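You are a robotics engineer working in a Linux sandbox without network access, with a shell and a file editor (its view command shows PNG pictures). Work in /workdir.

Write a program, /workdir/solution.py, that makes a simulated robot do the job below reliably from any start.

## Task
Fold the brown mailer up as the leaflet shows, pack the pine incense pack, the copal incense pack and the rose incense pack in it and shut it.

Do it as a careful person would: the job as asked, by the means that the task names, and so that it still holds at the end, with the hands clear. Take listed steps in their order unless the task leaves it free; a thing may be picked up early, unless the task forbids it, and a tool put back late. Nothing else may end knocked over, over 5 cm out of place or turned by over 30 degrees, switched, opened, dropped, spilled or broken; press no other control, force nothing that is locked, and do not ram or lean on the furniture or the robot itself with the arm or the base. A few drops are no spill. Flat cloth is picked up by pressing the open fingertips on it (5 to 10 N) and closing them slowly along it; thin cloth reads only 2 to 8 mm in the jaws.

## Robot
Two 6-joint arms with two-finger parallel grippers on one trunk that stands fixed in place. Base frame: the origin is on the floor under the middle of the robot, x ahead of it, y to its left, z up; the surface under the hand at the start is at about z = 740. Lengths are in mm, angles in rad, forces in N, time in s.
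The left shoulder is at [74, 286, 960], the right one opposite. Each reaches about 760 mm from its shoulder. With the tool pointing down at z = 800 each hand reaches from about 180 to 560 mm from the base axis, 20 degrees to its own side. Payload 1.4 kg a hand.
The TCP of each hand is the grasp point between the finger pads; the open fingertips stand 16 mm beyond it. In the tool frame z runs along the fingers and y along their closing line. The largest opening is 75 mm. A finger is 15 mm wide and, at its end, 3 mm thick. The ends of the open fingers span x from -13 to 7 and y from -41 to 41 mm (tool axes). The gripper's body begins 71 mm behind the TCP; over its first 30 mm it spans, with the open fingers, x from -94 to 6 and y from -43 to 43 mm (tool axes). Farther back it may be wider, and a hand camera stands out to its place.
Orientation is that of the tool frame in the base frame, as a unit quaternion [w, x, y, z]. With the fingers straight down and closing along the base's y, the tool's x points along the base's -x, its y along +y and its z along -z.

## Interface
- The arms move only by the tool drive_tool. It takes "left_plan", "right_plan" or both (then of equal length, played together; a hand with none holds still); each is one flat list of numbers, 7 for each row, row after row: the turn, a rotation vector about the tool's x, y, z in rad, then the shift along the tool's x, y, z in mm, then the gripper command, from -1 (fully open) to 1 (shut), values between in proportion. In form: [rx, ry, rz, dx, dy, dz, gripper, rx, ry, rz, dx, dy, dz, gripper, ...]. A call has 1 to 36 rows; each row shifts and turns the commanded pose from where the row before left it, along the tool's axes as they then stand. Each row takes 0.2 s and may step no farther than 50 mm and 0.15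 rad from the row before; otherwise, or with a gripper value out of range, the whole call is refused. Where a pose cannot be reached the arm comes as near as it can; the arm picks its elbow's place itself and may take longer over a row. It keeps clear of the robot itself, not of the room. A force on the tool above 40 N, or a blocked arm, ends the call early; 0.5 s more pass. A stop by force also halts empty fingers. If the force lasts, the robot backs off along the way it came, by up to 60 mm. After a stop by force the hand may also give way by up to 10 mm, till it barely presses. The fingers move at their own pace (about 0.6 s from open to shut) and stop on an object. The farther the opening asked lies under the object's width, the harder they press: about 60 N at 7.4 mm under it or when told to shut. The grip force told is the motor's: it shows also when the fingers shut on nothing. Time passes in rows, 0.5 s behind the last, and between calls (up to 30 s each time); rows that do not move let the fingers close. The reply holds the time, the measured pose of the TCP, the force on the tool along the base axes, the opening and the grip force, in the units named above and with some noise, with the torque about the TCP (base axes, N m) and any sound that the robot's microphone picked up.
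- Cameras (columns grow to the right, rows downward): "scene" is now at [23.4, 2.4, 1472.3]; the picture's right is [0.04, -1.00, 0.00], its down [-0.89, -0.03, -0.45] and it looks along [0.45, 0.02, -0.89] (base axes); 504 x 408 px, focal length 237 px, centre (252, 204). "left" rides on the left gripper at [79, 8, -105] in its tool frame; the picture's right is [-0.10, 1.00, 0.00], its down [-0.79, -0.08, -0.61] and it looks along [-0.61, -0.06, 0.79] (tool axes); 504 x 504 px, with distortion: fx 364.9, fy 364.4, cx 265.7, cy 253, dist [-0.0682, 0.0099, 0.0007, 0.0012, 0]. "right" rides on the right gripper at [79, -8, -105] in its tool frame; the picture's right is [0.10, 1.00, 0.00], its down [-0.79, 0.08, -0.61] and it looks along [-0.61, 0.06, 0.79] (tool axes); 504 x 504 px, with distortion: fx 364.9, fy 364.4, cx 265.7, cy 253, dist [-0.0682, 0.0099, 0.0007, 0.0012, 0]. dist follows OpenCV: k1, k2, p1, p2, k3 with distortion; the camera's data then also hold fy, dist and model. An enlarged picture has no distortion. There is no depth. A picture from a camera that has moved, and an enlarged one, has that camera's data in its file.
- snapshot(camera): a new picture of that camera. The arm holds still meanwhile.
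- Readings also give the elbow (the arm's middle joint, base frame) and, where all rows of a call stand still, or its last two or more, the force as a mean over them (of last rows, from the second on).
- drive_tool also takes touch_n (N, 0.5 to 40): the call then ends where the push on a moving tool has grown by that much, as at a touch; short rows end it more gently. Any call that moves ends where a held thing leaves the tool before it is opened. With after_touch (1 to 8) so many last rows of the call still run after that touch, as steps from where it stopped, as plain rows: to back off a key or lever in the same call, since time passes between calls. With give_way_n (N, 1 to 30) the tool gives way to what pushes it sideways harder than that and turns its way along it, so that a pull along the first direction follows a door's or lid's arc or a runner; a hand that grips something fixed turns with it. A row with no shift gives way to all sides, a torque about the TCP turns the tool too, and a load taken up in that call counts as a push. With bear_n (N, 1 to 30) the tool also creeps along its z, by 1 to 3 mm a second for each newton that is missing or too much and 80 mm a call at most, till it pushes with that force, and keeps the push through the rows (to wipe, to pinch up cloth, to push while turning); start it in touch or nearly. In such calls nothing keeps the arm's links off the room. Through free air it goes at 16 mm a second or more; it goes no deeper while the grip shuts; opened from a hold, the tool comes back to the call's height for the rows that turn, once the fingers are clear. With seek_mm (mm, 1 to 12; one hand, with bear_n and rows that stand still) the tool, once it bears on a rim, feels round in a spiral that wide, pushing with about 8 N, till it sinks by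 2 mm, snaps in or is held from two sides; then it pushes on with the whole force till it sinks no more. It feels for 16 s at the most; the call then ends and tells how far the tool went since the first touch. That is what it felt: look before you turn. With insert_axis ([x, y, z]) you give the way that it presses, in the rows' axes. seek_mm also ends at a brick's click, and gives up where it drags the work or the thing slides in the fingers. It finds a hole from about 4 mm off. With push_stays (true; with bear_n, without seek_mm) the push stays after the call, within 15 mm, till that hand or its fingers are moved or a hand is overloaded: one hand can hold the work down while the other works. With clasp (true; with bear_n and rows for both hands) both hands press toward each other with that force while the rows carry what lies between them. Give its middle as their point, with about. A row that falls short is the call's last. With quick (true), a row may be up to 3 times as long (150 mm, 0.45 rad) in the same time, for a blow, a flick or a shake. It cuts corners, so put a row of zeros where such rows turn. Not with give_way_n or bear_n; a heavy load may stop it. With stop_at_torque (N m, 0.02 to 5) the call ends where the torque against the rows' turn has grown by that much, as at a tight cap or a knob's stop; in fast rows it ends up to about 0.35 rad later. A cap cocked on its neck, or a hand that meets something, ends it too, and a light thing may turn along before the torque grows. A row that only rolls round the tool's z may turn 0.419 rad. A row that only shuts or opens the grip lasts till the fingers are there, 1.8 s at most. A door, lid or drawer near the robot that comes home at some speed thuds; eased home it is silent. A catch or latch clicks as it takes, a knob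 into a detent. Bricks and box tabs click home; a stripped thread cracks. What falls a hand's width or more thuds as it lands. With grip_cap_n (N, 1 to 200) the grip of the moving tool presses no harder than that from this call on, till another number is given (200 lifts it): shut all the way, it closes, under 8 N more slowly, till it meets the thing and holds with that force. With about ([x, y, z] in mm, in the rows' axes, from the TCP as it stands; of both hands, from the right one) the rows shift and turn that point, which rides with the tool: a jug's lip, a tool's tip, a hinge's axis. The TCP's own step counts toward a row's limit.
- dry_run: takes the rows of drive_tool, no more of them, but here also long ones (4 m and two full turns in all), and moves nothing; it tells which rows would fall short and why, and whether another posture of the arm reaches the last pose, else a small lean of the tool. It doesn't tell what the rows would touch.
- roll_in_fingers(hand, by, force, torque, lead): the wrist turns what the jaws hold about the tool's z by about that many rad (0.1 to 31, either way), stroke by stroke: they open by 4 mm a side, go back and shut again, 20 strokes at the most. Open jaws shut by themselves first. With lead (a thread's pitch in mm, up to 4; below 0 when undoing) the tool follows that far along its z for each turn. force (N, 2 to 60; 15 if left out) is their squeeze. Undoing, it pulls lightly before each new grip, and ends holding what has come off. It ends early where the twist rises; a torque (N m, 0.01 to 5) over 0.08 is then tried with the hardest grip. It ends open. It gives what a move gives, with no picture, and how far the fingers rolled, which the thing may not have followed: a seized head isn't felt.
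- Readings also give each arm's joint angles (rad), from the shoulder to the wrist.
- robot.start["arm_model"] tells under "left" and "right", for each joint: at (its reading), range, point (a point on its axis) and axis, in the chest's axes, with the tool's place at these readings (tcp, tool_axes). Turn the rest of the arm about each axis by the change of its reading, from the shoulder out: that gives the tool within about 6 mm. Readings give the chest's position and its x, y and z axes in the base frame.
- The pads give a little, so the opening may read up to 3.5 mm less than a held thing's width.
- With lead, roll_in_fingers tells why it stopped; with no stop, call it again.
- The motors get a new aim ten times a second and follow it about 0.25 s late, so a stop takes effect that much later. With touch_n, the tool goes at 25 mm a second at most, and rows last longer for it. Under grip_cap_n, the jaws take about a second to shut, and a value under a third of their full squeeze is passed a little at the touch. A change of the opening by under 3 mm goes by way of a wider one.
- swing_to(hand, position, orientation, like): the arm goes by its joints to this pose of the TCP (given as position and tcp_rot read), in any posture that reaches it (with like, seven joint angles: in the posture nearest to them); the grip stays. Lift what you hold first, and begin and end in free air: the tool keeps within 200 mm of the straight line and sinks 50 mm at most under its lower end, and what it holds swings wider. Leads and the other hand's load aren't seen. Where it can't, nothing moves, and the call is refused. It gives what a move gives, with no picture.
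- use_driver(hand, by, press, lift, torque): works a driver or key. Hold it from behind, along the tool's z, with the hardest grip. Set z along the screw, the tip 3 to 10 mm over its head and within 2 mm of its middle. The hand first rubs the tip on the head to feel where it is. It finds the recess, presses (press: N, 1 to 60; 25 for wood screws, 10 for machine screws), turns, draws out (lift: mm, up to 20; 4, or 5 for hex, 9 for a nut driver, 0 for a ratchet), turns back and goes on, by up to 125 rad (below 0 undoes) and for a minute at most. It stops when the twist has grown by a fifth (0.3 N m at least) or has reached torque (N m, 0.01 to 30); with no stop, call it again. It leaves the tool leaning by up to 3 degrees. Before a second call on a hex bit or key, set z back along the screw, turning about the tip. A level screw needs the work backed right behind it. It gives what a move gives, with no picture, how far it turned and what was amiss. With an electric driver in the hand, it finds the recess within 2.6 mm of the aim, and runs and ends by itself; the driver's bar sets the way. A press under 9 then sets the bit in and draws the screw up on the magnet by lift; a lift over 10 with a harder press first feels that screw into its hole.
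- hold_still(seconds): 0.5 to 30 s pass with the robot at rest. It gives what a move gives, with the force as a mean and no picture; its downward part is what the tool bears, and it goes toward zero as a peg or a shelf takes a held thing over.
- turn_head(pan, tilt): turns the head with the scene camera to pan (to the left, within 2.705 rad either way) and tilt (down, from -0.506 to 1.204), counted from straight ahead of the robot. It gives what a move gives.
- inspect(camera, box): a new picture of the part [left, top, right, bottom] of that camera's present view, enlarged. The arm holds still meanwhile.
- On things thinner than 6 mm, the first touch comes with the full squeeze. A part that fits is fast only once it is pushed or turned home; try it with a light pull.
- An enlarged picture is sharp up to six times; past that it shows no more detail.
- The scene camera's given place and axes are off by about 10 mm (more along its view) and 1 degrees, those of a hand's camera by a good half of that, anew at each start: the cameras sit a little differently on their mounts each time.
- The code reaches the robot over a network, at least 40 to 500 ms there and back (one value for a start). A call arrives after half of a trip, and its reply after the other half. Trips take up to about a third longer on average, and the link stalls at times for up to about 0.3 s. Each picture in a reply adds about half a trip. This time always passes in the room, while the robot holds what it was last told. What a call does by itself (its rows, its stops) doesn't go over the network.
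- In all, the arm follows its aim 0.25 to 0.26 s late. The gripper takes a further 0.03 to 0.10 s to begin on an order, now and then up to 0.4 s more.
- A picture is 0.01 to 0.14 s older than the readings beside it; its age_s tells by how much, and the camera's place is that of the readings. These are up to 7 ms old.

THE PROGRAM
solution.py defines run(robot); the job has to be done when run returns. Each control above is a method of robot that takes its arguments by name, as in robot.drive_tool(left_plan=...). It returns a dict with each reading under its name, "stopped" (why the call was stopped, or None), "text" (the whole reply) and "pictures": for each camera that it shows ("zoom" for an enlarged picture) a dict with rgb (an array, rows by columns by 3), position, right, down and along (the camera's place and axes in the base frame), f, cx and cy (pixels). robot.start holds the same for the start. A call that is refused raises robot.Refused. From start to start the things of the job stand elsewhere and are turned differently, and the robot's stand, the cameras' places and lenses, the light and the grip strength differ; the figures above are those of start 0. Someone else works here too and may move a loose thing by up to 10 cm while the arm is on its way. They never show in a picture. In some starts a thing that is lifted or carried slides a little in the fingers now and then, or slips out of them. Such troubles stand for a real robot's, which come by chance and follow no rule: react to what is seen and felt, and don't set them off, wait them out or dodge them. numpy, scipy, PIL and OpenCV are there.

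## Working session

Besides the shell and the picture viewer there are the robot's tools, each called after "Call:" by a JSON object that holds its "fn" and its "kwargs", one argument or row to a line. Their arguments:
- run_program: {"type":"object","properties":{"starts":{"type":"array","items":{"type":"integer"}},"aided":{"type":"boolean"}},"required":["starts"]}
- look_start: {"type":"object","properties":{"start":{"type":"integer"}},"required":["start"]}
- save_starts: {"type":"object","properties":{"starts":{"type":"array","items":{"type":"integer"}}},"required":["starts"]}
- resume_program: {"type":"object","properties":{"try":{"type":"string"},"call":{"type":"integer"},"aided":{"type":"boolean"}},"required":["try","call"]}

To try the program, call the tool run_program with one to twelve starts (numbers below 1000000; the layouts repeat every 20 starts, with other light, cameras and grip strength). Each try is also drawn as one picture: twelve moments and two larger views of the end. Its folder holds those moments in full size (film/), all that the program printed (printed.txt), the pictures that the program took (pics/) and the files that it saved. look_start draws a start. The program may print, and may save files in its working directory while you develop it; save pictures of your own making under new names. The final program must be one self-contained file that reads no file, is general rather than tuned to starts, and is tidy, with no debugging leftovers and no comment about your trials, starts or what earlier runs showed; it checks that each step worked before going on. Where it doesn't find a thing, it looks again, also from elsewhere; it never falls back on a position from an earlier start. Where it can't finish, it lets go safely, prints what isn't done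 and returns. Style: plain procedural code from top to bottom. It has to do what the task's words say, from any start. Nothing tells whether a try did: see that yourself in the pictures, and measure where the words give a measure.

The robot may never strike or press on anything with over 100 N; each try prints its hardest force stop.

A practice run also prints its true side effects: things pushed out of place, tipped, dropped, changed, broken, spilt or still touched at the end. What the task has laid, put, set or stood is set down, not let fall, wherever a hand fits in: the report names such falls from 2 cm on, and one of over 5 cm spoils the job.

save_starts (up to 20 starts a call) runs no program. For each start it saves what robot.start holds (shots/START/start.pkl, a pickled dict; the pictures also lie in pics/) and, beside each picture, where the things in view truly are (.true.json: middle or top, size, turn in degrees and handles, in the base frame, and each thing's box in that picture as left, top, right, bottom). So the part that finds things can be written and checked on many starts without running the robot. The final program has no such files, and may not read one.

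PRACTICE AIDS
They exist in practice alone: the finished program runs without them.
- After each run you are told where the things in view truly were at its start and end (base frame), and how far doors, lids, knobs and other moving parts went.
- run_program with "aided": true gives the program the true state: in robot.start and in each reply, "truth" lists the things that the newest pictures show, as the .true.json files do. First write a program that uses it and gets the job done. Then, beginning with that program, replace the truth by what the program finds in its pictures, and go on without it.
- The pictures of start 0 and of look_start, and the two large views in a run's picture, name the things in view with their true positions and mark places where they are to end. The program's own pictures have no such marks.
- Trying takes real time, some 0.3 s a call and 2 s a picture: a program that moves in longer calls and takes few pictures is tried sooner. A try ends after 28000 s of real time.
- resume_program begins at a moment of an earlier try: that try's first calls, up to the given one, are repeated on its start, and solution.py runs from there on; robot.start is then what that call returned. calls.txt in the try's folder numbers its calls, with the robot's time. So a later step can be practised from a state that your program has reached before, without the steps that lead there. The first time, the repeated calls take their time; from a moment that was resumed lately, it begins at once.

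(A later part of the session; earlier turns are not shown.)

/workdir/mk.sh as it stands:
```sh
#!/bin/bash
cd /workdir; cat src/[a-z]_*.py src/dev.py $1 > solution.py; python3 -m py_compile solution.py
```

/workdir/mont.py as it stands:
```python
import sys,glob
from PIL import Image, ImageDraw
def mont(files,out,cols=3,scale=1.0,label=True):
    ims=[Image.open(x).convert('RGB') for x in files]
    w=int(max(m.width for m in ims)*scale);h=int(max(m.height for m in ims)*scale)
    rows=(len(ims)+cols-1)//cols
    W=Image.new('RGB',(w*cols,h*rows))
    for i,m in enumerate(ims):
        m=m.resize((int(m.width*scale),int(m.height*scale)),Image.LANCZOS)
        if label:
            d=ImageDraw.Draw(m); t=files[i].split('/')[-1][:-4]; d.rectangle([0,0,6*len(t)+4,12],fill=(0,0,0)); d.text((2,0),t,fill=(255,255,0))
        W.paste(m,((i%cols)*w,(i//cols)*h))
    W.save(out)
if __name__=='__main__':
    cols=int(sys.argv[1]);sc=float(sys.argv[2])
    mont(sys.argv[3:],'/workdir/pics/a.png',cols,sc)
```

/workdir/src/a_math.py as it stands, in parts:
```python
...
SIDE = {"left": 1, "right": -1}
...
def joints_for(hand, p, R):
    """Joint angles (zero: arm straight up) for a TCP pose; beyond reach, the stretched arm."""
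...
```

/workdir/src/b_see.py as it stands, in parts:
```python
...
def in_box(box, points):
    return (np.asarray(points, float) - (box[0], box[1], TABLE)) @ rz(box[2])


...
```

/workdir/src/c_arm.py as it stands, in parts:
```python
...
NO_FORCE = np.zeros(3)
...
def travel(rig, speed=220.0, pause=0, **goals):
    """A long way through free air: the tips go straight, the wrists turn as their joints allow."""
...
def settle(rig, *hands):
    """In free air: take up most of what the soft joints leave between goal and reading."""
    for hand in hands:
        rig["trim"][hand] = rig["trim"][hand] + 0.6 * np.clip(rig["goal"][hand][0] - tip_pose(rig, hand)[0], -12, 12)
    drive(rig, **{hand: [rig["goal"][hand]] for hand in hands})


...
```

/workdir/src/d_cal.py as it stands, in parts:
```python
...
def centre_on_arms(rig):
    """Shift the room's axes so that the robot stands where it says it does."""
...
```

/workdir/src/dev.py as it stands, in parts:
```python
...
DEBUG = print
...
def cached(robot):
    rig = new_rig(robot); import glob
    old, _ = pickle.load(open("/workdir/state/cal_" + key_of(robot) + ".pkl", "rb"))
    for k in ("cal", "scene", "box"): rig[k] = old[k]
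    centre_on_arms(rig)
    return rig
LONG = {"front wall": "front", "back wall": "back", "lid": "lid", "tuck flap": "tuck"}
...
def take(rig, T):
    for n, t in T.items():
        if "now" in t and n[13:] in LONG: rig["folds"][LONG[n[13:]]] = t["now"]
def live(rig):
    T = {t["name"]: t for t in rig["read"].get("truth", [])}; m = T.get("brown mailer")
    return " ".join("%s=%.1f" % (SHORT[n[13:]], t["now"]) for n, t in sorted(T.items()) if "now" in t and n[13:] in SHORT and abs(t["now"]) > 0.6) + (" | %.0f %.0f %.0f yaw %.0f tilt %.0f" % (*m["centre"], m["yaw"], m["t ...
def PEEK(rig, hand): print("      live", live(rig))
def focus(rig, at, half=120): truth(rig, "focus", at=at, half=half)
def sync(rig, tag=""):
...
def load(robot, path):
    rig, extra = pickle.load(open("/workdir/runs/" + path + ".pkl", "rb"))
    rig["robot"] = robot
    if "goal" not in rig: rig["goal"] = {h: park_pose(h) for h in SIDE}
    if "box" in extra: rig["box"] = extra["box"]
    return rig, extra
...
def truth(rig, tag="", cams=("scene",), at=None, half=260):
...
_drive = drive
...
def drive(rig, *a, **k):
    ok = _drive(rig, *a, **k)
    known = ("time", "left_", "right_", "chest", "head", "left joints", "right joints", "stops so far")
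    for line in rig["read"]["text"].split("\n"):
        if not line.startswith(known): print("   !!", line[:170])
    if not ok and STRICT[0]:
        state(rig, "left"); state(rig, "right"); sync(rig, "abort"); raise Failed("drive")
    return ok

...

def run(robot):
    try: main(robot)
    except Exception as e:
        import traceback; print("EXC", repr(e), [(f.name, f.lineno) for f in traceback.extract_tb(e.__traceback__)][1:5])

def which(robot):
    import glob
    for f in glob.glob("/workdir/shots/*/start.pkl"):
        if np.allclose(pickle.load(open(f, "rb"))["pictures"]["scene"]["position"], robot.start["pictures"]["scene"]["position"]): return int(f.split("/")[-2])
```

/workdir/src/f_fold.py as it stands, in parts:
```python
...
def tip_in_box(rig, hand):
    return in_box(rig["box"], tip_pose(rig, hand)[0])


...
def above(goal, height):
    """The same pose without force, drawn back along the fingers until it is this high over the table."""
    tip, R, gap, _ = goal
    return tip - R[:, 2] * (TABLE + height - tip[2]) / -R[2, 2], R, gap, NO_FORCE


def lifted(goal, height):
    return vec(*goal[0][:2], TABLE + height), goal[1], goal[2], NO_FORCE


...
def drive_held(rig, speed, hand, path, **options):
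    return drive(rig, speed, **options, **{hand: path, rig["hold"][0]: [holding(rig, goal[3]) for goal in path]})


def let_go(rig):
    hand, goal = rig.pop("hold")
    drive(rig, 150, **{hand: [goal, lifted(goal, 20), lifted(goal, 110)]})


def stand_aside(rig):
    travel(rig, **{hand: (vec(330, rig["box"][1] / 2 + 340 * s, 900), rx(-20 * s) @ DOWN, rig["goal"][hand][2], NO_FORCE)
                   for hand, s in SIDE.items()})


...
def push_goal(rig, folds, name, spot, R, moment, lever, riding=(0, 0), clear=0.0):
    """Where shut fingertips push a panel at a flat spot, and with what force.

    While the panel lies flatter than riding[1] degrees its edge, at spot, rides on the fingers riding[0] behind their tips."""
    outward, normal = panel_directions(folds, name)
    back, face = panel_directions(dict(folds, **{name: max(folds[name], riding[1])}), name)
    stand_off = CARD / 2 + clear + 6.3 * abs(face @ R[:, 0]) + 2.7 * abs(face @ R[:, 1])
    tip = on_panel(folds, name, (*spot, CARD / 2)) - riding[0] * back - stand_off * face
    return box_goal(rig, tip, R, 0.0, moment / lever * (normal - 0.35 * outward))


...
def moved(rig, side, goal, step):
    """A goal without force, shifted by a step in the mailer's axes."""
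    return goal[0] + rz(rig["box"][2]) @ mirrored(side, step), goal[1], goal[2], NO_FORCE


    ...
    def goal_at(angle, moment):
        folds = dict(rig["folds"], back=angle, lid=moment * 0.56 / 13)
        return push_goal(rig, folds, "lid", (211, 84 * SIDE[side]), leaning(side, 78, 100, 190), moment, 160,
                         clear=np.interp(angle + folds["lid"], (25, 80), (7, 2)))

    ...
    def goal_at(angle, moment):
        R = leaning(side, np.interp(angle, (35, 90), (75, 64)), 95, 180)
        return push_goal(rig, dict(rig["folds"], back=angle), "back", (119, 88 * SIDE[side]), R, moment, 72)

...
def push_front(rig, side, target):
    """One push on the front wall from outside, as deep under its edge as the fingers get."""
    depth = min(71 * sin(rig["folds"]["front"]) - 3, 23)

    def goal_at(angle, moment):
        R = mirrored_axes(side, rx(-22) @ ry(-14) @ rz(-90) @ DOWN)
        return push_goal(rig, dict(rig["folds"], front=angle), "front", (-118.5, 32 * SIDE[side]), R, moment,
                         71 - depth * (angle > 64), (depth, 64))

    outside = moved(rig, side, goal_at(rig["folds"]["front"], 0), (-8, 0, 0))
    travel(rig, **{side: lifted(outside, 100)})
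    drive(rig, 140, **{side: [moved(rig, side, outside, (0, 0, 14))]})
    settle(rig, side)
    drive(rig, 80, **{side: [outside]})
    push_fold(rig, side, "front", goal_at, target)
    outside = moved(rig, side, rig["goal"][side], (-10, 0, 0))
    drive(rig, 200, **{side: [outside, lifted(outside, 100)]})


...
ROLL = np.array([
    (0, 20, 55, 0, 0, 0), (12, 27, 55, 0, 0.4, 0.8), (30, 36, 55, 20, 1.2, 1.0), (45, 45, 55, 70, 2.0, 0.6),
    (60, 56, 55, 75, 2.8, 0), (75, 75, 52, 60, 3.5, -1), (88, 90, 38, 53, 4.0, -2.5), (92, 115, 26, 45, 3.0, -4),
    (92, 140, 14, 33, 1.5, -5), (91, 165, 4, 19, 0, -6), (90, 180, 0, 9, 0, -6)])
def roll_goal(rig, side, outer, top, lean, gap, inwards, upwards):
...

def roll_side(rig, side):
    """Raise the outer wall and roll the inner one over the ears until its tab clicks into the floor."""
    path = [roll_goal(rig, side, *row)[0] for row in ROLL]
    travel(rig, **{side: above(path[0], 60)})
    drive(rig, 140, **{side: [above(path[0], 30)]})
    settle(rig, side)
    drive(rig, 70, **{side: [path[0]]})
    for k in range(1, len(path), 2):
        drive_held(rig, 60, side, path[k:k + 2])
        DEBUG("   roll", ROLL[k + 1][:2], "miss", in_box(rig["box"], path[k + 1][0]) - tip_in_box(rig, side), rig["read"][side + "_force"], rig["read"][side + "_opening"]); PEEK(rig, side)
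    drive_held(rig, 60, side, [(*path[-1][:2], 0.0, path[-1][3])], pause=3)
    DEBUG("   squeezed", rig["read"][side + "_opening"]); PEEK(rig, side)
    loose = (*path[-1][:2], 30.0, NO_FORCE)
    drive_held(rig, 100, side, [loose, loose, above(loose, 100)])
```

Call:
{"fn": "run_program", "kwargs": {
  "starts": [3,4,7],
  "aided": true
}}

```text
start 3: the program ran to its end; ended at 118 s after 74 calls; force stops 0; side effects: none; picture: runs/038_start3/film.png
truly, at the start (base frame, mm): brown mailer middle [362.0, -10.0, 741.0], turned -93.0 degrees; pine incense pack middle [450.0, 313.0, 748.0], turned -72.0 degrees; brown mailer inside top [366.0, -10.0, 743.0], turned -93.0 degrees; copal incense pack middle [530.0, -226.0, 748.0], turned -79.0 degrees; rose incense pack middle [392.0, -311.0, 748.0], turned -89.0 degrees; brown mailer right inner wall middle [352.0, -236.0, 741.0], turned to -0.0 degrees (shut 90.0, open 0.0); brown mailer right wall top middle [353.0, -198.0, 741.0], turned to -0.0 degrees (shut 90.0, open 0.0); brown mailer right outer wall middle [355.0, -159.0, 741.0], turned to -0.0 degrees (shut 90.0, open 0.0); brown mailer right back ear middle [437.0, -145.0, 741.0], turned to 0.0 degrees (shut 90.0, open 0.0); brown mailer right front ear middle [275.0, -137.0, 741.0], turned to -0.0 degrees (shut 90.0, open 0.0); brown mailer right lid wing middle [519.0, -145.0, 741.0], turned to 0.0 degrees (shut 90.0, open 0.0); mould wall middle [377.0, -455.0, 763.0], turned -90.0 degrees; blue t-shirt middle [489.0, 640.0, 742.0], its own corners (two of the hem, then the upper outer ends) [[229.0, 822.0, 742.0], [229.0, 458.0, 743.0], [616.0, 365.0, 743.0], [616.0, 915.0, 743.0]], the middle of its top edge [713.0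, 640.0, 742.0], 100% lying open; mould wall middle [346.0, -455.0, 763.0], turned -90.0 degrees; mould wall middle [408.0, -455.0, 763.0], turned -90.0 degrees; mould wall middle [315.0, -455.0, 763.0], turned -90.0 degrees
truly, at the end (base frame, mm): brown mailer middle [358.0, -11.0, 742.0], turned -93.0 degrees; pine incense pack middle [450.0, 313.0, 748.0], turned -72.0 degrees; brown mailer inside top [362.0, -11.0, 743.0], turned -93.0 degrees; copal incense pack middle [530.0, -226.0, 748.0], turned -79.0 degrees; rose incense pack middle [392.0, -311.0, 748.0], turned -89.0 degrees; mould wall middle [315.0, -455.0, 763.0], turned -90.0 degrees; mould wall middle [346.0, -455.0, 763.0], turned -90.0 degrees; mould wall middle [377.0, -455.0, 763.0], turned -90.0 degrees; brown mailer right inner wall middle [348.0, -235.0, 750.0], turned to 16.4 degrees (shut 90.0, open 0.0); mould wall middle [408.0, -455.0, 763.0], turned -90.0 degrees; brown mailer left inner wall middle [368.0, 214.0, 742.0], turned to -0.0 degrees (shut 90.0, open 0.0); rammer middle [446.0, -455.0, 771.0], turned -90.0 degrees; parts rack middle [420.0, -455.0, 749.0], turned -90.0 degrees; brown mailer right wall top middle [350.0, -199.0, 742.0], turned to -1.6 degrees (shut 90.0, open 0.0); brown mailer left wall top middle [367.0, 177.0, 742.0], turned to -0.0 degrees (shut 90.0, open 0.0); rammer middle [486.0, -455.0, 771.0], turned -90.0 degrees
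truly, parts that move: brown mailer right inner wall turns from 90 (shut) to 0 (open) degrees: -0 at the start, -0 to 49.9 on the way, 16.4 at the end; brown mailer right wall top turns from 90 (shut) to 0 (open) degrees: -0 at the start, -2.2 to 3.8 on the way, -1.6 at the end; brown mailer right outer wall turns from 90 (shut) to 0 (open) degrees: -0 at the start, -0.2 to 0.2 on the way, 0.1 at the end; brown mailer right back ear turns from 90 (shut) to 0 (open) degrees: 0 at the start, 0 to 0 on the way, 0 at the end; brown mailer right front ear turns from 90 (shut) to 0 (open) degrees: -0 at the start, -0.5 to 117 on the way, 58.2 at the end; brown mailer right lid wing turns from 90 (shut) to 0 (open) degrees: 0 at the start, 0 to 0 on the way, -0 at the end; brown mailer left inner wall turns from 90 (shut) to 0 (open) degrees: -0 at the start, -0 to -0 on the way, -0 at the end; brown mailer left wall top turns from 90 (shut) to 0 (open) degrees: -0 at the start, -0 to -0 on the way, -0 at the end
focus |  | 362 -10 741 yaw -93 tilt 0
   pinch gaps [71.3, 70.7, 70.2, 65.1]
      live Ri=49.9 | 361 -11 742 yaw -92 tilt 0
strip 24s | Ri=20.4 Rt=-1.3 | 361 -11 742 yaw -92 tilt 0
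   locate [-2.   0.7  0.2] 256 115
focus | Ri=20.4 Rt=-1.3 | 361 -11 742 yaw -92 tilt 0
   pinch gaps [64.8, 64.8, 64.8, 64.8]
      live F=41.3 Ri=20.4 Rt=-1.2 | 358 -11 741 yaw -93 tilt 0
liftF 48s | Ri=20.4 Rt=-1.2 | 358 -11 742 yaw -93 tilt 0
   locate [-0.5 -0.3 -0.1] 258 122
focus | F=14.2 | 358 -11 741 yaw -93 tilt 0
   push front short -16.8 miss [-15.9   0.4  -5.6] [-5.0, -0.8, -1.0] [ 9.7 -0.3 -0.2]
      live F=85.8 Rt=-1.2 | 358 -11 741 yaw -93 tilt 0
      live F=41.4 | 358 -11 741 yaw -93 tilt 0
pushF | F=41.4 | 358 -11 741 yaw -93 tilt 0
   push right front ear short -2.4 miss [16.6  1.3  5. ] [0.9, -2.5, 0.8] [-3.6  6.1 -4.4]
      live F=31.3 Rfe=117.0 Ri=20.4 Rt=-1.1 | 358 -11 741 yaw -93 tilt 0
earF | F=34.2 Rfe=58.4 Ri=20.4 Rt=-1.1 | 358 -11 741 yaw -93 tilt 0
   roll [30. 36.] miss [ 0.  -3.8 -2. ] [2.0, -2.7, -1.1] 20.0
      live F=34.2 Rfe=58.3 Ri=16.4 Rt=-1.7 | 358 -11 741 yaw -93 tilt 0
   roll [60. 56.] miss [ 4.2 -5.1 -2.5] [0.3, -1.1, 0.0] 75.1
      live F=34.2 Rfe=58.3 Ri=16.4 Rt=-1.7 | 358 -11 741 yaw -93 tilt 0
   roll [88. 90.] miss [ 7.  -6.   2.1] [0.4, -1.5, -0.7] 52.9
      live F=34.2 Rfe=58.3 Ri=16.4 Rt=-1.7 | 358 -11 741 yaw -93 tilt 0
   roll [ 92. 140.] miss [8.4 2.4 8. ] [0.2, 0.8, -1.2] 32.7
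      live F=34.2 Rfe=58.3 Ri=16.4 Rt=-1.7 | 358 -11 741 yaw -93 tilt 0
   roll [ 90. 180.] miss [10.6  7.3 10.2] [-2.8, -2.3, 2.4] 10.0
      live F=34.2 Rfe=58.3 Ri=16.4 Rt=-1.6 | 358 -11 741 yaw -93 tilt 0
   squeezed 0.0
      live F=34.2 Rfe=58.3 Ri=16.4 Rt=-1.6 | 358 -11 741 yaw -93 tilt 0
side | F=34.2 Rfe=58.3 Ri=16.4 Rt=-1.6 | 358 -11 741 yaw -93 tilt 0
   push front short -46.5 miss [-46.7  -3.2 -20. ] [-10.0, -4.5, 5.0] [12.5 -0.4 -6.2]
      live F=28.8 Rfe=58.2 Rt=-1.6 | 358 -11 741 yaw -93 tilt 0
      live F=28.8 Rfe=58.2 | 358 -11 741 yaw -93 tilt 0
end | Ri=16.4 Rt=-1.6 | 358 -11 742 yaw -93 tilt 0

start 4: the program ran to its end; ended at 95 s after 57 calls; force stops 0; side effects: none; picture: runs/038_start4/film.png
truly, at the start (base frame, mm): brown mailer middle [353.0, -4.0, 741.0], turned -89.0 degrees; pine incense pack middle [460.0, 311.0, 748.0], turned -107.0 degrees; brown mailer inside top [357.0, -3.0, 743.0], turned -89.0 degrees; copal incense pack middle [556.0, -210.0, 748.0], turned -102.0 degrees; rose incense pack middle [509.0, -299.0, 748.0], turned 102.0 degrees; mould wall middle [315.0, -455.0, 763.0], turned -90.0 degrees; mould wall middle [346.0, -455.0, 763.0], turned -90.0 degrees; mould wall middle [377.0, -455.0, 763.0], turned -90.0 degrees; mould wall middle [408.0, -455.0, 763.0], turned -90.0 degrees; rammer middle [446.0, -455.0, 771.0], turned -90.0 degrees; parts rack middle [420.0, -455.0, 749.0], turned -90.0 degrees; rammer middle [486.0, -455.0, 771.0], turned -90.0 degrees; brown mailer left front ear middle [270.0, 126.0, 741.0], turned to -0.0 degrees (shut 90.0, open 0.0); brown mailer front wall middle [271.0, -5.0, 741.0], turned to -0.0 degrees (shut 90.0, open 0.0); rammer middle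 [526.0, -455.0, 771.0], turned -90.0 degrees; brown mailer left outer wall middle [351.0, 145.0, 741.0], turned to -0.0 degrees (shut 90.0, open 0.0)
truly, at the end (base frame, mm): brown mailer middle [307.0, 92.0, 742.0], turned -88.0 degrees; pine incense pack middle [460.0, 311.0, 748.0], turned -107.0 degrees; brown mailer inside top [311.0, 92.0, 743.0], turned -88.0 degrees; copal incense pack middle [556.0, -210.0, 748.0], turned -102.0 degrees; rose incense pack middle [509.0, -299.0, 748.0], turned 102.0 degrees; brown mailer left inner wall middle [301.0, 318.0, 742.0], turned to 0.0 degrees (shut 90.0, open 0.0); brown mailer left wall top middle [302.0, 280.0, 742.0], turned to 0.0 degrees (shut 90.0, open 0.0); mould wall middle [315.0, -455.0, 763.0], turned -90.0 degrees; mould wall middle [346.0, -455.0, 763.0], turned -90.0 degrees; mould wall middle [377.0, -455.0, 763.0], turned -90.0 degrees; mould wall middle [408.0, -455.0, 763.0], turned -90.0 degrees; brown mailer left outer wall middle [303.0, 241.0, 742.0], turned to 0.0 degrees (shut 90.0, open 0.0); brown mailer left back ear middle [385.0, 225.0, 742.0], turned to 0.0 degrees (shut 90.0, open 0.0); rammer middle [446.0, -455.0, 771.0], turned -90.0 degrees; parts rack middle [420.0, -455.0, 749.0], turned -90.0 degrees; brown mailer right inner wall middle [314.0, -134.0, 742.0], turned to 0.0 degrees (shut 90.0, open 0.0)
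truly, parts that move: brown mailer left front ear turns from 90 (shut) to 0 (open) degrees: -0 at the start, -0 to -0 on the way, -0 at the end; brown mailer front wall turns from 90 (shut) to 0 (open) degrees: -0 at the start, -0 to -0 on the way, -0 at the end; brown mailer left outer wall turns from 90 (shut) to 0 (open) degrees: -0 at the start, -0 to -0 on the way, 0 at the end; brown mailer left inner wall turns from 90 (shut) to 0 (open) degrees: -0 at the start, -0 to -0 on the way, 0 at the end; brown mailer right inner wall turns from 90 (shut) to 0 (open) degrees: -0 at the start, -0 to -0 on the way, 0 at the end; brown mailer left wall top turns from 90 (shut) to 0 (open) degrees: -0 at the start, -0 to -0 on the way, 0 at the end; brown mailer right wall top turns from 90 (shut) to 0 (open) degrees: -0 at the start, -0 to -0 on the way, 0 at the end; brown mailer right lid wing turns from 90 (shut) to 0 (open) degrees: 0 at the start, 0 to 0.4 on the way, -0 at the end
p 74.9  
   !! stopped in row 1 (right hand): the held thing left the tool; the commanded pose is now the measured one
shut right aim [ 162.3 -135.     0. ] at [ 161.6 -134.5   -0.6] F [2.0, 0.6, 4.1] gap 35.3  
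0.7  | 345 19 742 yaw -88 tilt 0
  up [ 161.  -135.1    1.1] 18.0  | 340 29 742 yaw -88 tilt 0
  up [ 158.6 -134.7    9. ] 0.0  | 340 29 742 yaw -88 tilt 0
  up [ 159.7 -134.3   23.6] 0.0  | 340 29 742 yaw -88 tilt 0
   locate [-15.3  32.7   0.2] 245 120
focus |  | 339 30 742 yaw -89 tilt 0
over u=163.6 right aim [ 163.6 -145.    10. ] at [ 162.1 -144.3    9.1] F [2.5, 2.2, 0.4] gap 74.3  
down right aim [ 163.6 -145.     0. ] at [ 162.7 -143.5   -0.9] F [-3.5, -0.6, 8.5] gap 74.2  
shut right aim [ 163.6 -145.     0. ] at [ 163.  -143.1   -1. ] F [-3.1, -0.6, 6.5] gap 51.8  
7.3  | 336 34 742 yaw -89 tilt 0
   !! stopped in row 3 (right hand): the held thing left the tool; the commanded pose is now the measured one
  up [ 163.4 -144.9    0.3] 40.1  | 332 43 742 yaw -89 tilt 0
  up [ 160.4 -145.4   12.1] 13.3  | 328 48 742 yaw -89 tilt 0
  up [ 160.1 -145.7   24.6] 0.0  | 328 48 742 yaw -89 tilt 0
   locate [-10.2  18.4  -0.2] 258 119
focus |  | 329 48 741 yaw -89 tilt 0
over u=163.6 right aim [ 163.6 -145.    10. ] at [ 162.3 -146.    10.7] F [-1.0, -0.9, 0.1] gap 74.9  
down right aim [ 163.6 -145.     0. ] at [ 161.8 -144.7   -2. ] F [-6.2, -1.7, 14.1] gap 74.6  
   !! stopped in row 3 (right hand): the held thing left the tool; the commanded pose is now the measured one
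shut right aim [ 162.1 -143.7    1.3] at [ 162.1 -143.7    1.3] F [1.4, 0.4, 1.1] gap 0.0 stopped in row 3 (right hand): the held thing left the tool; the commanded pose is now the measured one 
28.8  | 317 74 742 yaw -89 tilt 0
  up [ 163.3 -143.5    1.4] 0.0  | 317 74 742 yaw -89 tilt 0
  up [ 161.2 -145.1    4.7] 0.0  | 317 74 742 yaw -89 tilt 0
  up [ 161.3 -145.2   21.9] 0.0  | 317 74 742 yaw -89 tilt 0
   locate [-13.7  28.5  -0.2] 236 117
focus |  | 314 77 742 yaw -89 tilt 0
over u=165.3 right aim [ 165.3 -153.    10. ] at [ 164.8 -152.5    8.2] F [4.2, 2.9, -0.2] gap 75.0  
down right aim [ 165.3 -153.     0. ] at [ 164.1 -152.3   -1.5] F [2.7, 3.0, 13.6] gap 74.8  
shut right aim [ 165.3 -153.     0. ] at [ 164.7 -152.1   -1.7] F [0.2, 0.1, 14.3] gap 0.0  
41.5  | 307 92 742 yaw -88 tilt 0
  up [ 164.7 -152.9    1.3] 0.0  | 307 92 742 yaw -88 tilt 0
  up [ 162.  -155.2    6.7] 0.0  | 307 92 742 yaw -88 tilt 0
  up [ 162.1 -153.2   24. ] 0.0  | 307 92 742 yaw -88 tilt 0

start 7: the program ran to its end; ended at 101 s after 68 calls; force stops 1, the hardest at 40 N; side effects: order mailer is still touched; picture: runs/038_start7/film.png
truly, at the start (base frame, mm): brown mailer middle [365.0, 4.0, 741.0], turned -93.0 degrees; pine incense pack middle [396.0, 336.0, 748.0], turned -79.0 degrees; brown mailer inside top [369.0, 4.0, 743.0], turned -93.0 degrees; copal incense pack middle [611.0, -210.0, 748.0], turned -64.0 degrees; rose incense pack middle [531.0, -310.0, 748.0], turned 91.0 degrees; mould wall middle [315.0, -455.0, 763.0], turned -90.0 degrees; mould wall middle [346.0, -455.0, 763.0], turned -90.0 degrees; brown mailer left front ear middle [290.0, 138.0, 741.0], turned to -0.0 degrees (shut 90.0, open 0.0); mould wall middle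 [377.0, -455.0, 763.0], turned -90.0 degrees; brown mailer front wall middle [282.0, 8.0, 741.0], turned to 0.0 degrees (shut 90.0, open 0.0); mould wall middle [408.0, -455.0, 763.0], turned -90.0 degrees; brown mailer left outer wall middle [372.0, 153.0, 741.0], turned to -0.0 degrees (shut 90.0, open 0.0); brown mailer left wall top middle [374.0, 192.0, 741.0], turned to -0.0 degrees (shut 90.0, open 0.0); rammer middle [446.0, -455.0, 771.0], turned -90.0 degrees; parts rack middle [420.0, -455.0, 749.0], turned -90.0 degrees; brown mailer left inner wall middle [375.0, 230.0, 741.0], turned to -0.0 degrees (shut 90.0, open 0.0)
truly, at the end (base frame, mm): brown mailer middle [363.0, 6.0, 741.0], turned -92.0 degrees; pine incense pack middle [396.0, 336.0, 748.0], turned -79.0 degrees; brown mailer inside top [367.0, 5.0, 743.0], turned -92.0 degrees; copal incense pack middle [611.0, -210.0, 748.0], turned -64.0 degrees; rose incense pack middle [531.0, -310.0, 748.0], turned 91.0 degrees; brown mailer right inner wall middle [353.0, -219.0, 750.0], turned to 15.4 degrees (shut 90.0, open 0.0); brown mailer back wall middle [446.0, 2.0, 742.0], turned to 0.0 degrees (shut 90.0, open 0.0); brown mailer front wall middle [291.0, 9.0, 767.0], turned to 46.6 degrees (shut 90.0, open 0.0); brown mailer right wall top middle [355.0, -182.0, 742.0], turned to -1.2 degrees (shut 90.0, open 0.0); brown mailer left outer wall middle [369.0, 155.0, 742.0], turned to 0.0 degrees (shut 90.0, open 0.0); brown mailer left back ear middle [449.0, 133.0, 742.0], turned to 0.1 degrees (shut 90.0, open 0.0); brown mailer right outer wall middle [357.0, -143.0, 742.0], turned to 0.3 degrees (shut 90.0, open 0.0); brown mailer left front ear middle [297.0, 139.0, 766.0], turned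 to 0.1 degrees (shut 90.0, open 0.0); brown mailer lid middle [527.0, -1.0, 742.0], turned to -0.0 degrees (shut 90.0, open 0.0); brown mailer left wall top middle [370.0, 193.0, 742.0], turned to -0.0 degrees (shut 90.0, open 0.0); brown mailer right front ear middle [300.0, -112.0, 779.0], turned to 60.0 degrees (shut 90.0, open 0.0)
truly, parts that move: brown mailer left front ear turns from 90 (shut) to 0 (open) degrees: -0 at the start, -0 to 0.1 on the way, 0.1 at the end; brown mailer front wall turns from 90 (shut) to 0 (open) degrees: 0 at the start, 0 to 106.3 on the way, 46.6 at the end; brown mailer left outer wall turns from 90 (shut) to 0 (open) degrees: -0 at the start, -0 to 0.2 on the way, 0 at the end; brown mailer left wall top turns from 90 (shut) to 0 (open) degrees: -0 at the start, -0 to -0 on the way, -0 at the end; brown mailer left inner wall turns from 90 (shut) to 0 (open) degrees: -0 at the start, -0 to -0 on the way, -0 at the end; brown mailer right inner wall turns from 90 (shut) to 0 (open) degrees: -0 at the start, -0 to 49.5 on the way, 15.4 at the end; brown mailer right wall top turns from 90 (shut) to 0 (open) degrees: -0 at the start, -6.5 to 0.3 on the way, -1.2 at the end; brown mailer right outer wall turns from 90 (shut) to 0 (open) degrees: -0 at the start, -0.1 to 0.6 on the way, 0.3 at the end
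focus |  | 365 4 741 yaw -93 tilt 0
   pinch gaps [67.5, 67.2, 66.9, 65.3]
      live Ri=49.5 | 364 2 742 yaw -93 tilt 0
strip 24s | Ri=21.6 | 364 2 742 yaw -93 tilt 0
   locate [-1.9 -0.8  0.1] 224 108
focus | Ri=21.6 | 364 2 742 yaw -93 tilt 0
   pinch gaps [65.3, 65.0, 65.0, 65.0]
      live F=40.8 Ri=21.4 | 361 2 741 yaw -93 tilt 0
liftF 48s | Ri=21.4 | 361 2 742 yaw -93 tilt 0
   locate [-3.7 -0.2 -0.4] 226 106
focus | F=14.2 | 361 2 741 yaw -93 tilt 0
   push front short -17.9 miss [-17.1   1.8  -5.6] [-5.6, -2.3, -1.3] [ 9.6 -0.6 -0.2]
      live F=83.1 | 361 2 741 yaw -93 tilt 0
      live F=39.4 | 361 2 741 yaw -93 tilt 0
   push front short 3.4 miss [18.6 27.8 23.7] [-6.0, 2.7, 2.9] [  9.6  -0.6 -14.9]
   push front short 3.7 miss [19.1 27.9 24. ] [-7.2, 2.0, 7.4] [ 10.4  -0.6 -15.4]
   push front short 3.6 miss [19. 28. 24.] [-9.9, 0.3, 7.4] [ 11.4  -0.7 -16. ]
      live F=104.0 | 361 2 741 yaw -93 tilt 0
pushF | F=58.8 | 361 2 741 yaw -93 tilt 0
   push right front ear short -5.0 miss [22.2 -0.6  4.3] [4.8, -2.8, -2.0] [-4.6  6.3 -3. ]
      live F=40.5 Rfe=120.3 Ri=21.3 | 361 2 741 yaw -93 tilt 0
earF | F=46.5 Rfe=60.1 Ri=21.3 | 361 2 741 yaw -93 tilt 0
   !! stopped in row 3 (left hand): the force on the tool passed its limit at 40 N (the readings are from after the stop); the commanded pose is now the measured one
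 left aim [16.  22.   8.8] at [16.  22.   8.8] F [-0.2, -0.9, 0.4] gap 0.0 stopped in row 3 (left hand): the force on the tool passed its limit at 40 N (the readings are from after the stop); the commanded pose is now the measured one 
 right aim [  -6.3 -257.8    5.6] at [  -6.3 -257.8    5.6] F [-1.8, -0.4, 1.7] gap 0.0 stopped in row 3 (left hand): the force on the tool passed its limit at 40 N (the readings are from after the stop); the commanded pose is now the measured one 
abort 101s | F=46.6 Rfe=60.0 Ri=15.4 Rt=-1.2 | 363 6 742 yaw -92 tilt 0
EXC Failed('drive') [('main', 1173), ('roll_side', 1045), ('drive_held', 812), ('drive', 1122)]
```

```bash
cd /workdir
python3 - <<'E'
import pickle
rig,_=pickle.load(open('runs/038_start3/ears.pkl','rb')); print(rig['read']['time'], rig['read'].keys())
E
grep -n " 8[0-9]\.\| 7[5-9]\." runs/038_start3/calls.txt
python3 - <<'E'
s=open('src/f_fold.py').read()
a=s.index('def roll_side')
s=s[:a]+'''def roll_side(rig, side):
    """Raise the outer wall and roll the inner one over the ears until its tab clicks into the floor."""
    path = [roll_goal(rig, side, *row)[0] for row in ROLL]
    outside = moved(rig, side, lifted(path[0], 7), (0, 36, 0))
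    travel(rig, **{side: lifted(outside, 70)})
    drive(rig, 140, **{side: [lifted(outside, 14)]})
    settle(rig, side)
    drive(rig, 70, **{side: [outside, path[0]]})
    for k in range(1, len(path)):
        drive_held(rig, 60, side, path[k:k + 1])
        DEBUG("   roll", ROLL[k][:2], "miss", in_box(rig["box"], path[k][0]) - tip_in_box(rig, side), rig["read"][side + "_force"], rig["read"][side + "_opening"], live(rig))
    drive_held(rig, 60, side, [(*path[-1][:2], 0.0, path[-1][3])], pause=3)
    DEBUG("   squeezed", rig["read"][side + "_opening"], live(rig)); truth(rig, at=(-30, -100, 20), half=130)
    loose = (*path[-1][:2], 30.0, NO_FORCE)
    drive_held(rig, 100, side, [loose, loose, above(loose, 100)])
'''
s=s.replace('moment / lever * (normal - 0.35 * outward))','0.7 * moment / lever * normal)')
s=s.replace('''    outside = moved(rig, side, goal_at(rig["folds"]["front"], 0), (-8, 0, 0))
    travel''','''    outside = moved(rig, side, goal_at(rig["folds"]["front"], 0), (-8 - 0.45 * depth, 0, 0))
    travel''')
open('src/f_fold.py','w').write(s)
s=open('src/dev.py').read()
s=s.replace('''    ok = _drive(rig, *a, **k)
''','''    before = {h: joints_for(h, *rig["aim"][h]) for h in SIDE}
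    ok = _drive(rig, *a, **k)
''')
s=s.replace('''def run(robot):
    try: main(robot)
''','''class Spy:
    def __init__(s, robot): s.r = robot; s.log = []
    def __getattr__(s, n): return getattr(s.r, n)
    def drive_tool(s, **k):
        r = s.r.drive_tool(**k); rig = RIG[0]
        s.log.append((k, {n: v for n, v in r.items() if n not in ("pictures", "truth")}, dict(rig["aim"]), dict(rig["goal"]))); return r
RIG = [None]
def run(robot):
    robot = Spy(robot)
    try: main(robot)
''')
s=s.replace('''[1:5])

def which''','''[1:5])
    pickle.dump(robot.log, open("log.pkl", "wb"))

def which''')
s=s.replace('''    centre_on_arms(rig)
    return rig''','''    centre_on_arms(rig); RIG[0] = rig
    return rig''').replace('''    rig["robot"] = robot
''','''    rig["robot"] = robot; RIG[0] = rig
''')
s=s.replace('''    before = {h: joints_for(h, *rig["aim"][h]) for h in SIDE}
''','')
s=s.replace('''def focus(''','''def learn(rig): take(rig, {t["name"]: t for t in rig["read"].get("truth", [])})
def focus(''')
open('src/dev.py','w').write(s)
E
cat > e.py <<'E'
def main(robot):
    rig, _ = load(robot, "038_start3/ears"); focus(rig, (-30, -130, 20), 130)
    roll_side(rig, "right"); truth(rig, "side", at=(-30, -100, 20), half=130)
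    push_front(rig, "right", 97); PEEK(rig, 0)
    let_go(rig); stand_aside(rig); truth(rig, "end", at=(-30, -100, 20), half=130)
E
./mk.sh e.py
```

```text
81.4 dict_keys(['stopped', 'text', 'time', 'left_position', 'left_tcp_rot', 'left_force', 'left_ft_torque', 'left_opening', 'left_grasp_force', 'left_joint angles', 'left_elbow', 'right_position', 'right_tcp_rot', 'right_force', 'right_ft_torque', 'right_opening', 'right_grasp_force', 'right_joint angles', 'right_elbow', "right joints allow a turn about the tool's z of", 'chest position', 'chest axes', 'head pan, tilt', 'truth', 'pictures'])
46:46 75.0 s drive_tool
47:47 76.0 s drive_tool
48:48 78.8 s drive_tool
49:49 80.2 s drive_tool
50:50 81.4 s drive_tool
51:51 81.5 s inspect
52:52 82.7 s hold_still
53:53 83.9 s drive_tool
54:54 84.9 s drive_tool
55:55 85.7 s drive_tool
56:56 86.9 s drive_tool
57:57 88.9 s drive_tool
```

Call:
{"fn": "resume_program", "kwargs": {
  "try": "038_start3",
  "call": 52,
  "aided": true
}}

```text
start 3: the program ran to its end; ended at 88 s after 6 calls; force stops 1, the hardest at 40 N; side effects: mould wall is still touched; picture: runs/039_start3/film.png
truly, at the start (base frame, mm): brown mailer middle [362.0, -10.0, 741.0], turned -93.0 degrees; pine incense pack middle [450.0, 313.0, 748.0], turned -72.0 degrees; brown mailer inside top [366.0, -10.0, 743.0], turned -93.0 degrees; copal incense pack middle [530.0, -226.0, 748.0], turned -79.0 degrees; rose incense pack middle [392.0, -311.0, 748.0], turned -89.0 degrees; brown mailer right inner wall middle [352.0, -236.0, 741.0], turned to -0.0 degrees (shut 90.0, open 0.0); brown mailer right wall top middle [353.0, -198.0, 741.0], turned to -0.0 degrees (shut 90.0, open 0.0); brown mailer right outer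 wall middle [355.0, -159.0, 741.0], turned to -0.0 degrees (shut 90.0, open 0.0); brown mailer right back ear middle [437.0, -145.0, 741.0], turned to 0.0 degrees (shut 90.0, open 0.0); brown mailer right front ear middle [275.0, -137.0, 741.0], turned to -0.0 degrees (shut 90.0, open 0.0); brown mailer right lid wing middle [519.0, -145.0, 741.0], turned to 0.0 degrees (shut 90.0, open 0.0); mould wall middle [377.0, -455.0, 763.0], turned -90.0 degrees; blue t-shirt middle [489.0, 640.0, 742.0], its own corners (two of the hem, then the upper outer ends) [[229.0, 822.0, 742.0], [229.0, 458.0, 743.0], [616.0, 365.0, 743.0], [616.0, 915.0, 743.0]], the middle of its top edge [713.0, 640.0, 742.0], 100% lying open; mould wall middle [346.0, -455.0, 763.0], turned -90.0 degrees; mould wall middle [408.0, -455.0, 763.0], turned -90.0 degrees; mould wall middle [315.0, -455.0, 763.0], turned -90.0 degrees
truly, at the end (base frame, mm): brown mailer middle [359.0, -7.0, 742.0], turned -93.0 degrees; pine incense pack middle [450.0, 313.0, 748.0], turned -72.0 degrees; brown mailer inside top [363.0, -7.0, 743.0], turned -93.0 degrees; copal incense pack middle [530.0, -226.0, 748.0], turned -79.0 degrees; rose incense pack middle [392.0, -311.0, 748.0], turned -89.0 degrees; brown mailer right inner wall middle [349.0, -231.0, 751.0], turned to 16.6 degrees (shut 90.0, open 0.0); brown mailer back wall middle [443.0, -11.0, 741.0], turned to 0.0 degrees (shut 90.0, open 0.0); brown mailer right wall top middle [351.0, -195.0, 742.0], turned to -1.3 degrees (shut 90.0, open 0.0); brown mailer front wall middle [283.0, -3.0, 761.0], turned to 34.2 degrees (shut 90.0, open 0.0); brown mailer left outer wall middle [366.0, 142.0, 742.0], turned to 0.1 degrees (shut 90.0, open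 0.0); brown mailer left back ear middle [447.0, 120.0, 742.0], turned to 0.2 degrees (shut 90.0, open 0.0); brown mailer right outer wall middle [353.0, -156.0, 742.0], turned to 0.3 degrees (shut 90.0, open 0.0); brown mailer left front ear middle [290.0, 127.0, 761.0], turned to 0.1 degrees (shut 90.0, open 0.0); brown mailer lid middle [524.0, -14.0, 742.0], turned to -0.0 degrees (shut 90.0, open 0.0); brown mailer left wall top middle [368.0, 181.0, 742.0], turned to -0.0 degrees (shut 90.0, open 0.0); mould wall middle [344.0, -448.0, 772.0], turned -91.0 degrees
truly, parts that move: brown mailer right inner wall turns from 90 (shut) to 0 (open) degrees: -0 at the start, -0 to 49.9 on the way, 16.6 at the end; brown mailer right wall top turns from 90 (shut) to 0 (open) degrees: -0 at the start, -1.3 to 3.8 on the way, -1.3 at the end; brown mailer right outer wall turns from 90 (shut) to 0 (open) degrees: -0 at the start, -0.2 to 0.3 on the way, 0.3 at the end; brown mailer right back ear turns from 90 (shut) to 0 (open) degrees: 0 at the start, 0 to 0 on the way, 0 at the end; brown mailer right front ear turns from 90 (shut) to 0 (open) degrees: -0 at the start, -0.5 to 117 on the way, 58.3 at the end; brown mailer right lid wing turns from 90 (shut) to 0 (open) degrees: 0 at the start, 0 to 0 on the way, -0 at the end; brown mailer left inner wall turns from 90 (shut) to 0 (open) degrees: -0 at the start, -0 to -0 on the way, -0 at the end; brown mailer left wall top turns from 90 (shut) to 0 (open) degrees: -0 at the start, -0 to -0 on the way, -0 at the end
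focus | F=34.2 Rfe=58.4 Ri=20.4 Rt=-1.1 | 358 -11 741 yaw -93 tilt 0
   !! stopped in row 4 (left hand): the force on the tool passed its limit at 40 N (the readings are from after the stop); the commanded pose is now the measured one
 left aim [15. 20.  6.] at [17.3 21.5  9.4] F [0.6, 0.7, 1.4] gap 0.0 stopped in row 4 (left hand): the force on the tool passed its limit at 40 N (the readings are from after the stop); the commanded pose is now the measured one 
 right aim [  -5.9 -263.4   15.6] at [  -5.9 -263.4   15.6] F [-1.5, 1.4, 0.7] gap 0.0 stopped in row 4 (left hand): the force on the tool passed its limit at 40 N (the readings are from after the stop); the commanded pose is now the measured one 
abort 87s | F=34.2 Ri=16.6 Rt=-1.3 | 359 -7 742 yaw -93 tilt 0
EXC Failed('drive') [('main', 1156), ('roll_side', 1044), ('drive', 1124)]
```

```bash
cd /workdir; ls runs/039_start3/film runs/039_start3/pics; python3 - <<'E'
import pickle,numpy as np
np.set_printoptions(precision=1,suppress=True,linewidth=200)
for k,r,aim,goal in pickle.load(open('runs/039_start3/log.pkl','rb')):
    print(r['time'],len(k['right_plan'])//7,'aim',aim['right'][0],'at',r['right_position'],r['right_force'],'L',r['left_force'],r['right_joint angles'])
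print(r['text'])
E
python3 mont.py 2 1.3 $(ls runs/039_start3/film/*.png | tail -1) $(ls runs/039_start3/pics/*zoom.png | tail -1)
```

```text
runs/039_start3/film:
00_0s.png
01_6s.png
02_19s.png
03_24s.png
04_30s.png
05_43s.png
06_48s.png
07_60s.png
08_65s.png
09_73s.png
10_84s.png
11_88s.png

runs/039_start3/pics:
067_zoom.json
067_zoom.png
073_zoom.json
073_zoom.png
84.0 3 aim [ 347.4 -289.8  828.2] at [346.4, -290.3, 826.9] [-3.8, 2.5, 2.8] L [-1.8, 1.8, 25.6] [-0.394, 0.763, 0.0, 1.806, 1.068, 0.653, -0.508]
85.0 2 aim [ 346.9 -289.7  772.3] at [347.0, -289.8, 781.8] [-2.4, 2.1, 4.8] L [-1.0, 1.9, 24.9] [-0.398, 0.899, 0.0, 1.794, 0.956, 0.641, -0.506]
85.8 1 aim [ 347.  -289.7  766.5] at [347.8, -287.5, 781.0] [-2.1, 1.9, 6.7] L [-0.6, 2.6, 24.9] [-0.396, 0.913, 0.0, 1.789, 0.958, 0.621, -0.504]
87.4 4 aim [ 347.8 -254.2  764.6] at [346.4, -283.5, 774.0] [-1.5, 1.4, 0.7] L [0.6, 0.7, 1.4] [-0.37, 0.859, 0.0, 1.861, 0.834, 0.677, -0.405]
time: 87.4
left_position: [376.5, 20.1, 761.2]
left_tcp_rot: [0.153, 0.571, 0.782, -0.198]
left_force: [0.6, 0.7, 1.4]
left_ft_torque: [0.01, -0.03, 0.06]
left_opening: 0.0
left_grasp_force: 0.0
left_joint angles: [0.625, 0.698, 0.0, 1.827, 0.291, 1.176, -0.571]
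left_elbow: [214.0, 189.0, 1162.1]
right_position: [346.4, -283.5, 774.0]
right_tcp_rot: [-0.011, 0.073, 0.884, 0.461]
right_force: [-1.5, 1.4, 0.7]
right_ft_torque: [-0.15, -0.01, 0.02]
right_opening: 0.0
right_grasp_force: 38.2
right_joint angles: [-0.37, 0.859, 0.0, 1.861, 0.834, 0.677, -0.405]
right_elbow: [265.1, -379.0, 1132.1]
right joints allow a turn about the tool's z of: [2.618, -1.571]
chest position: [-0.1, -0.0, 960.1]
chest axes: [[1.0, 0.0001, 0.0], [-0.0001, 1.0, 0.0], [0.0, 0.0, 1.0]]
head pan, tilt: [0.003, 1.044]
stops so far: 1, the hardest at 40 N
stopped in row 4 (left hand): the force on the tool passed its limit at 40 N (the readings are from after the stop); the commanded pose is now the measured one
```

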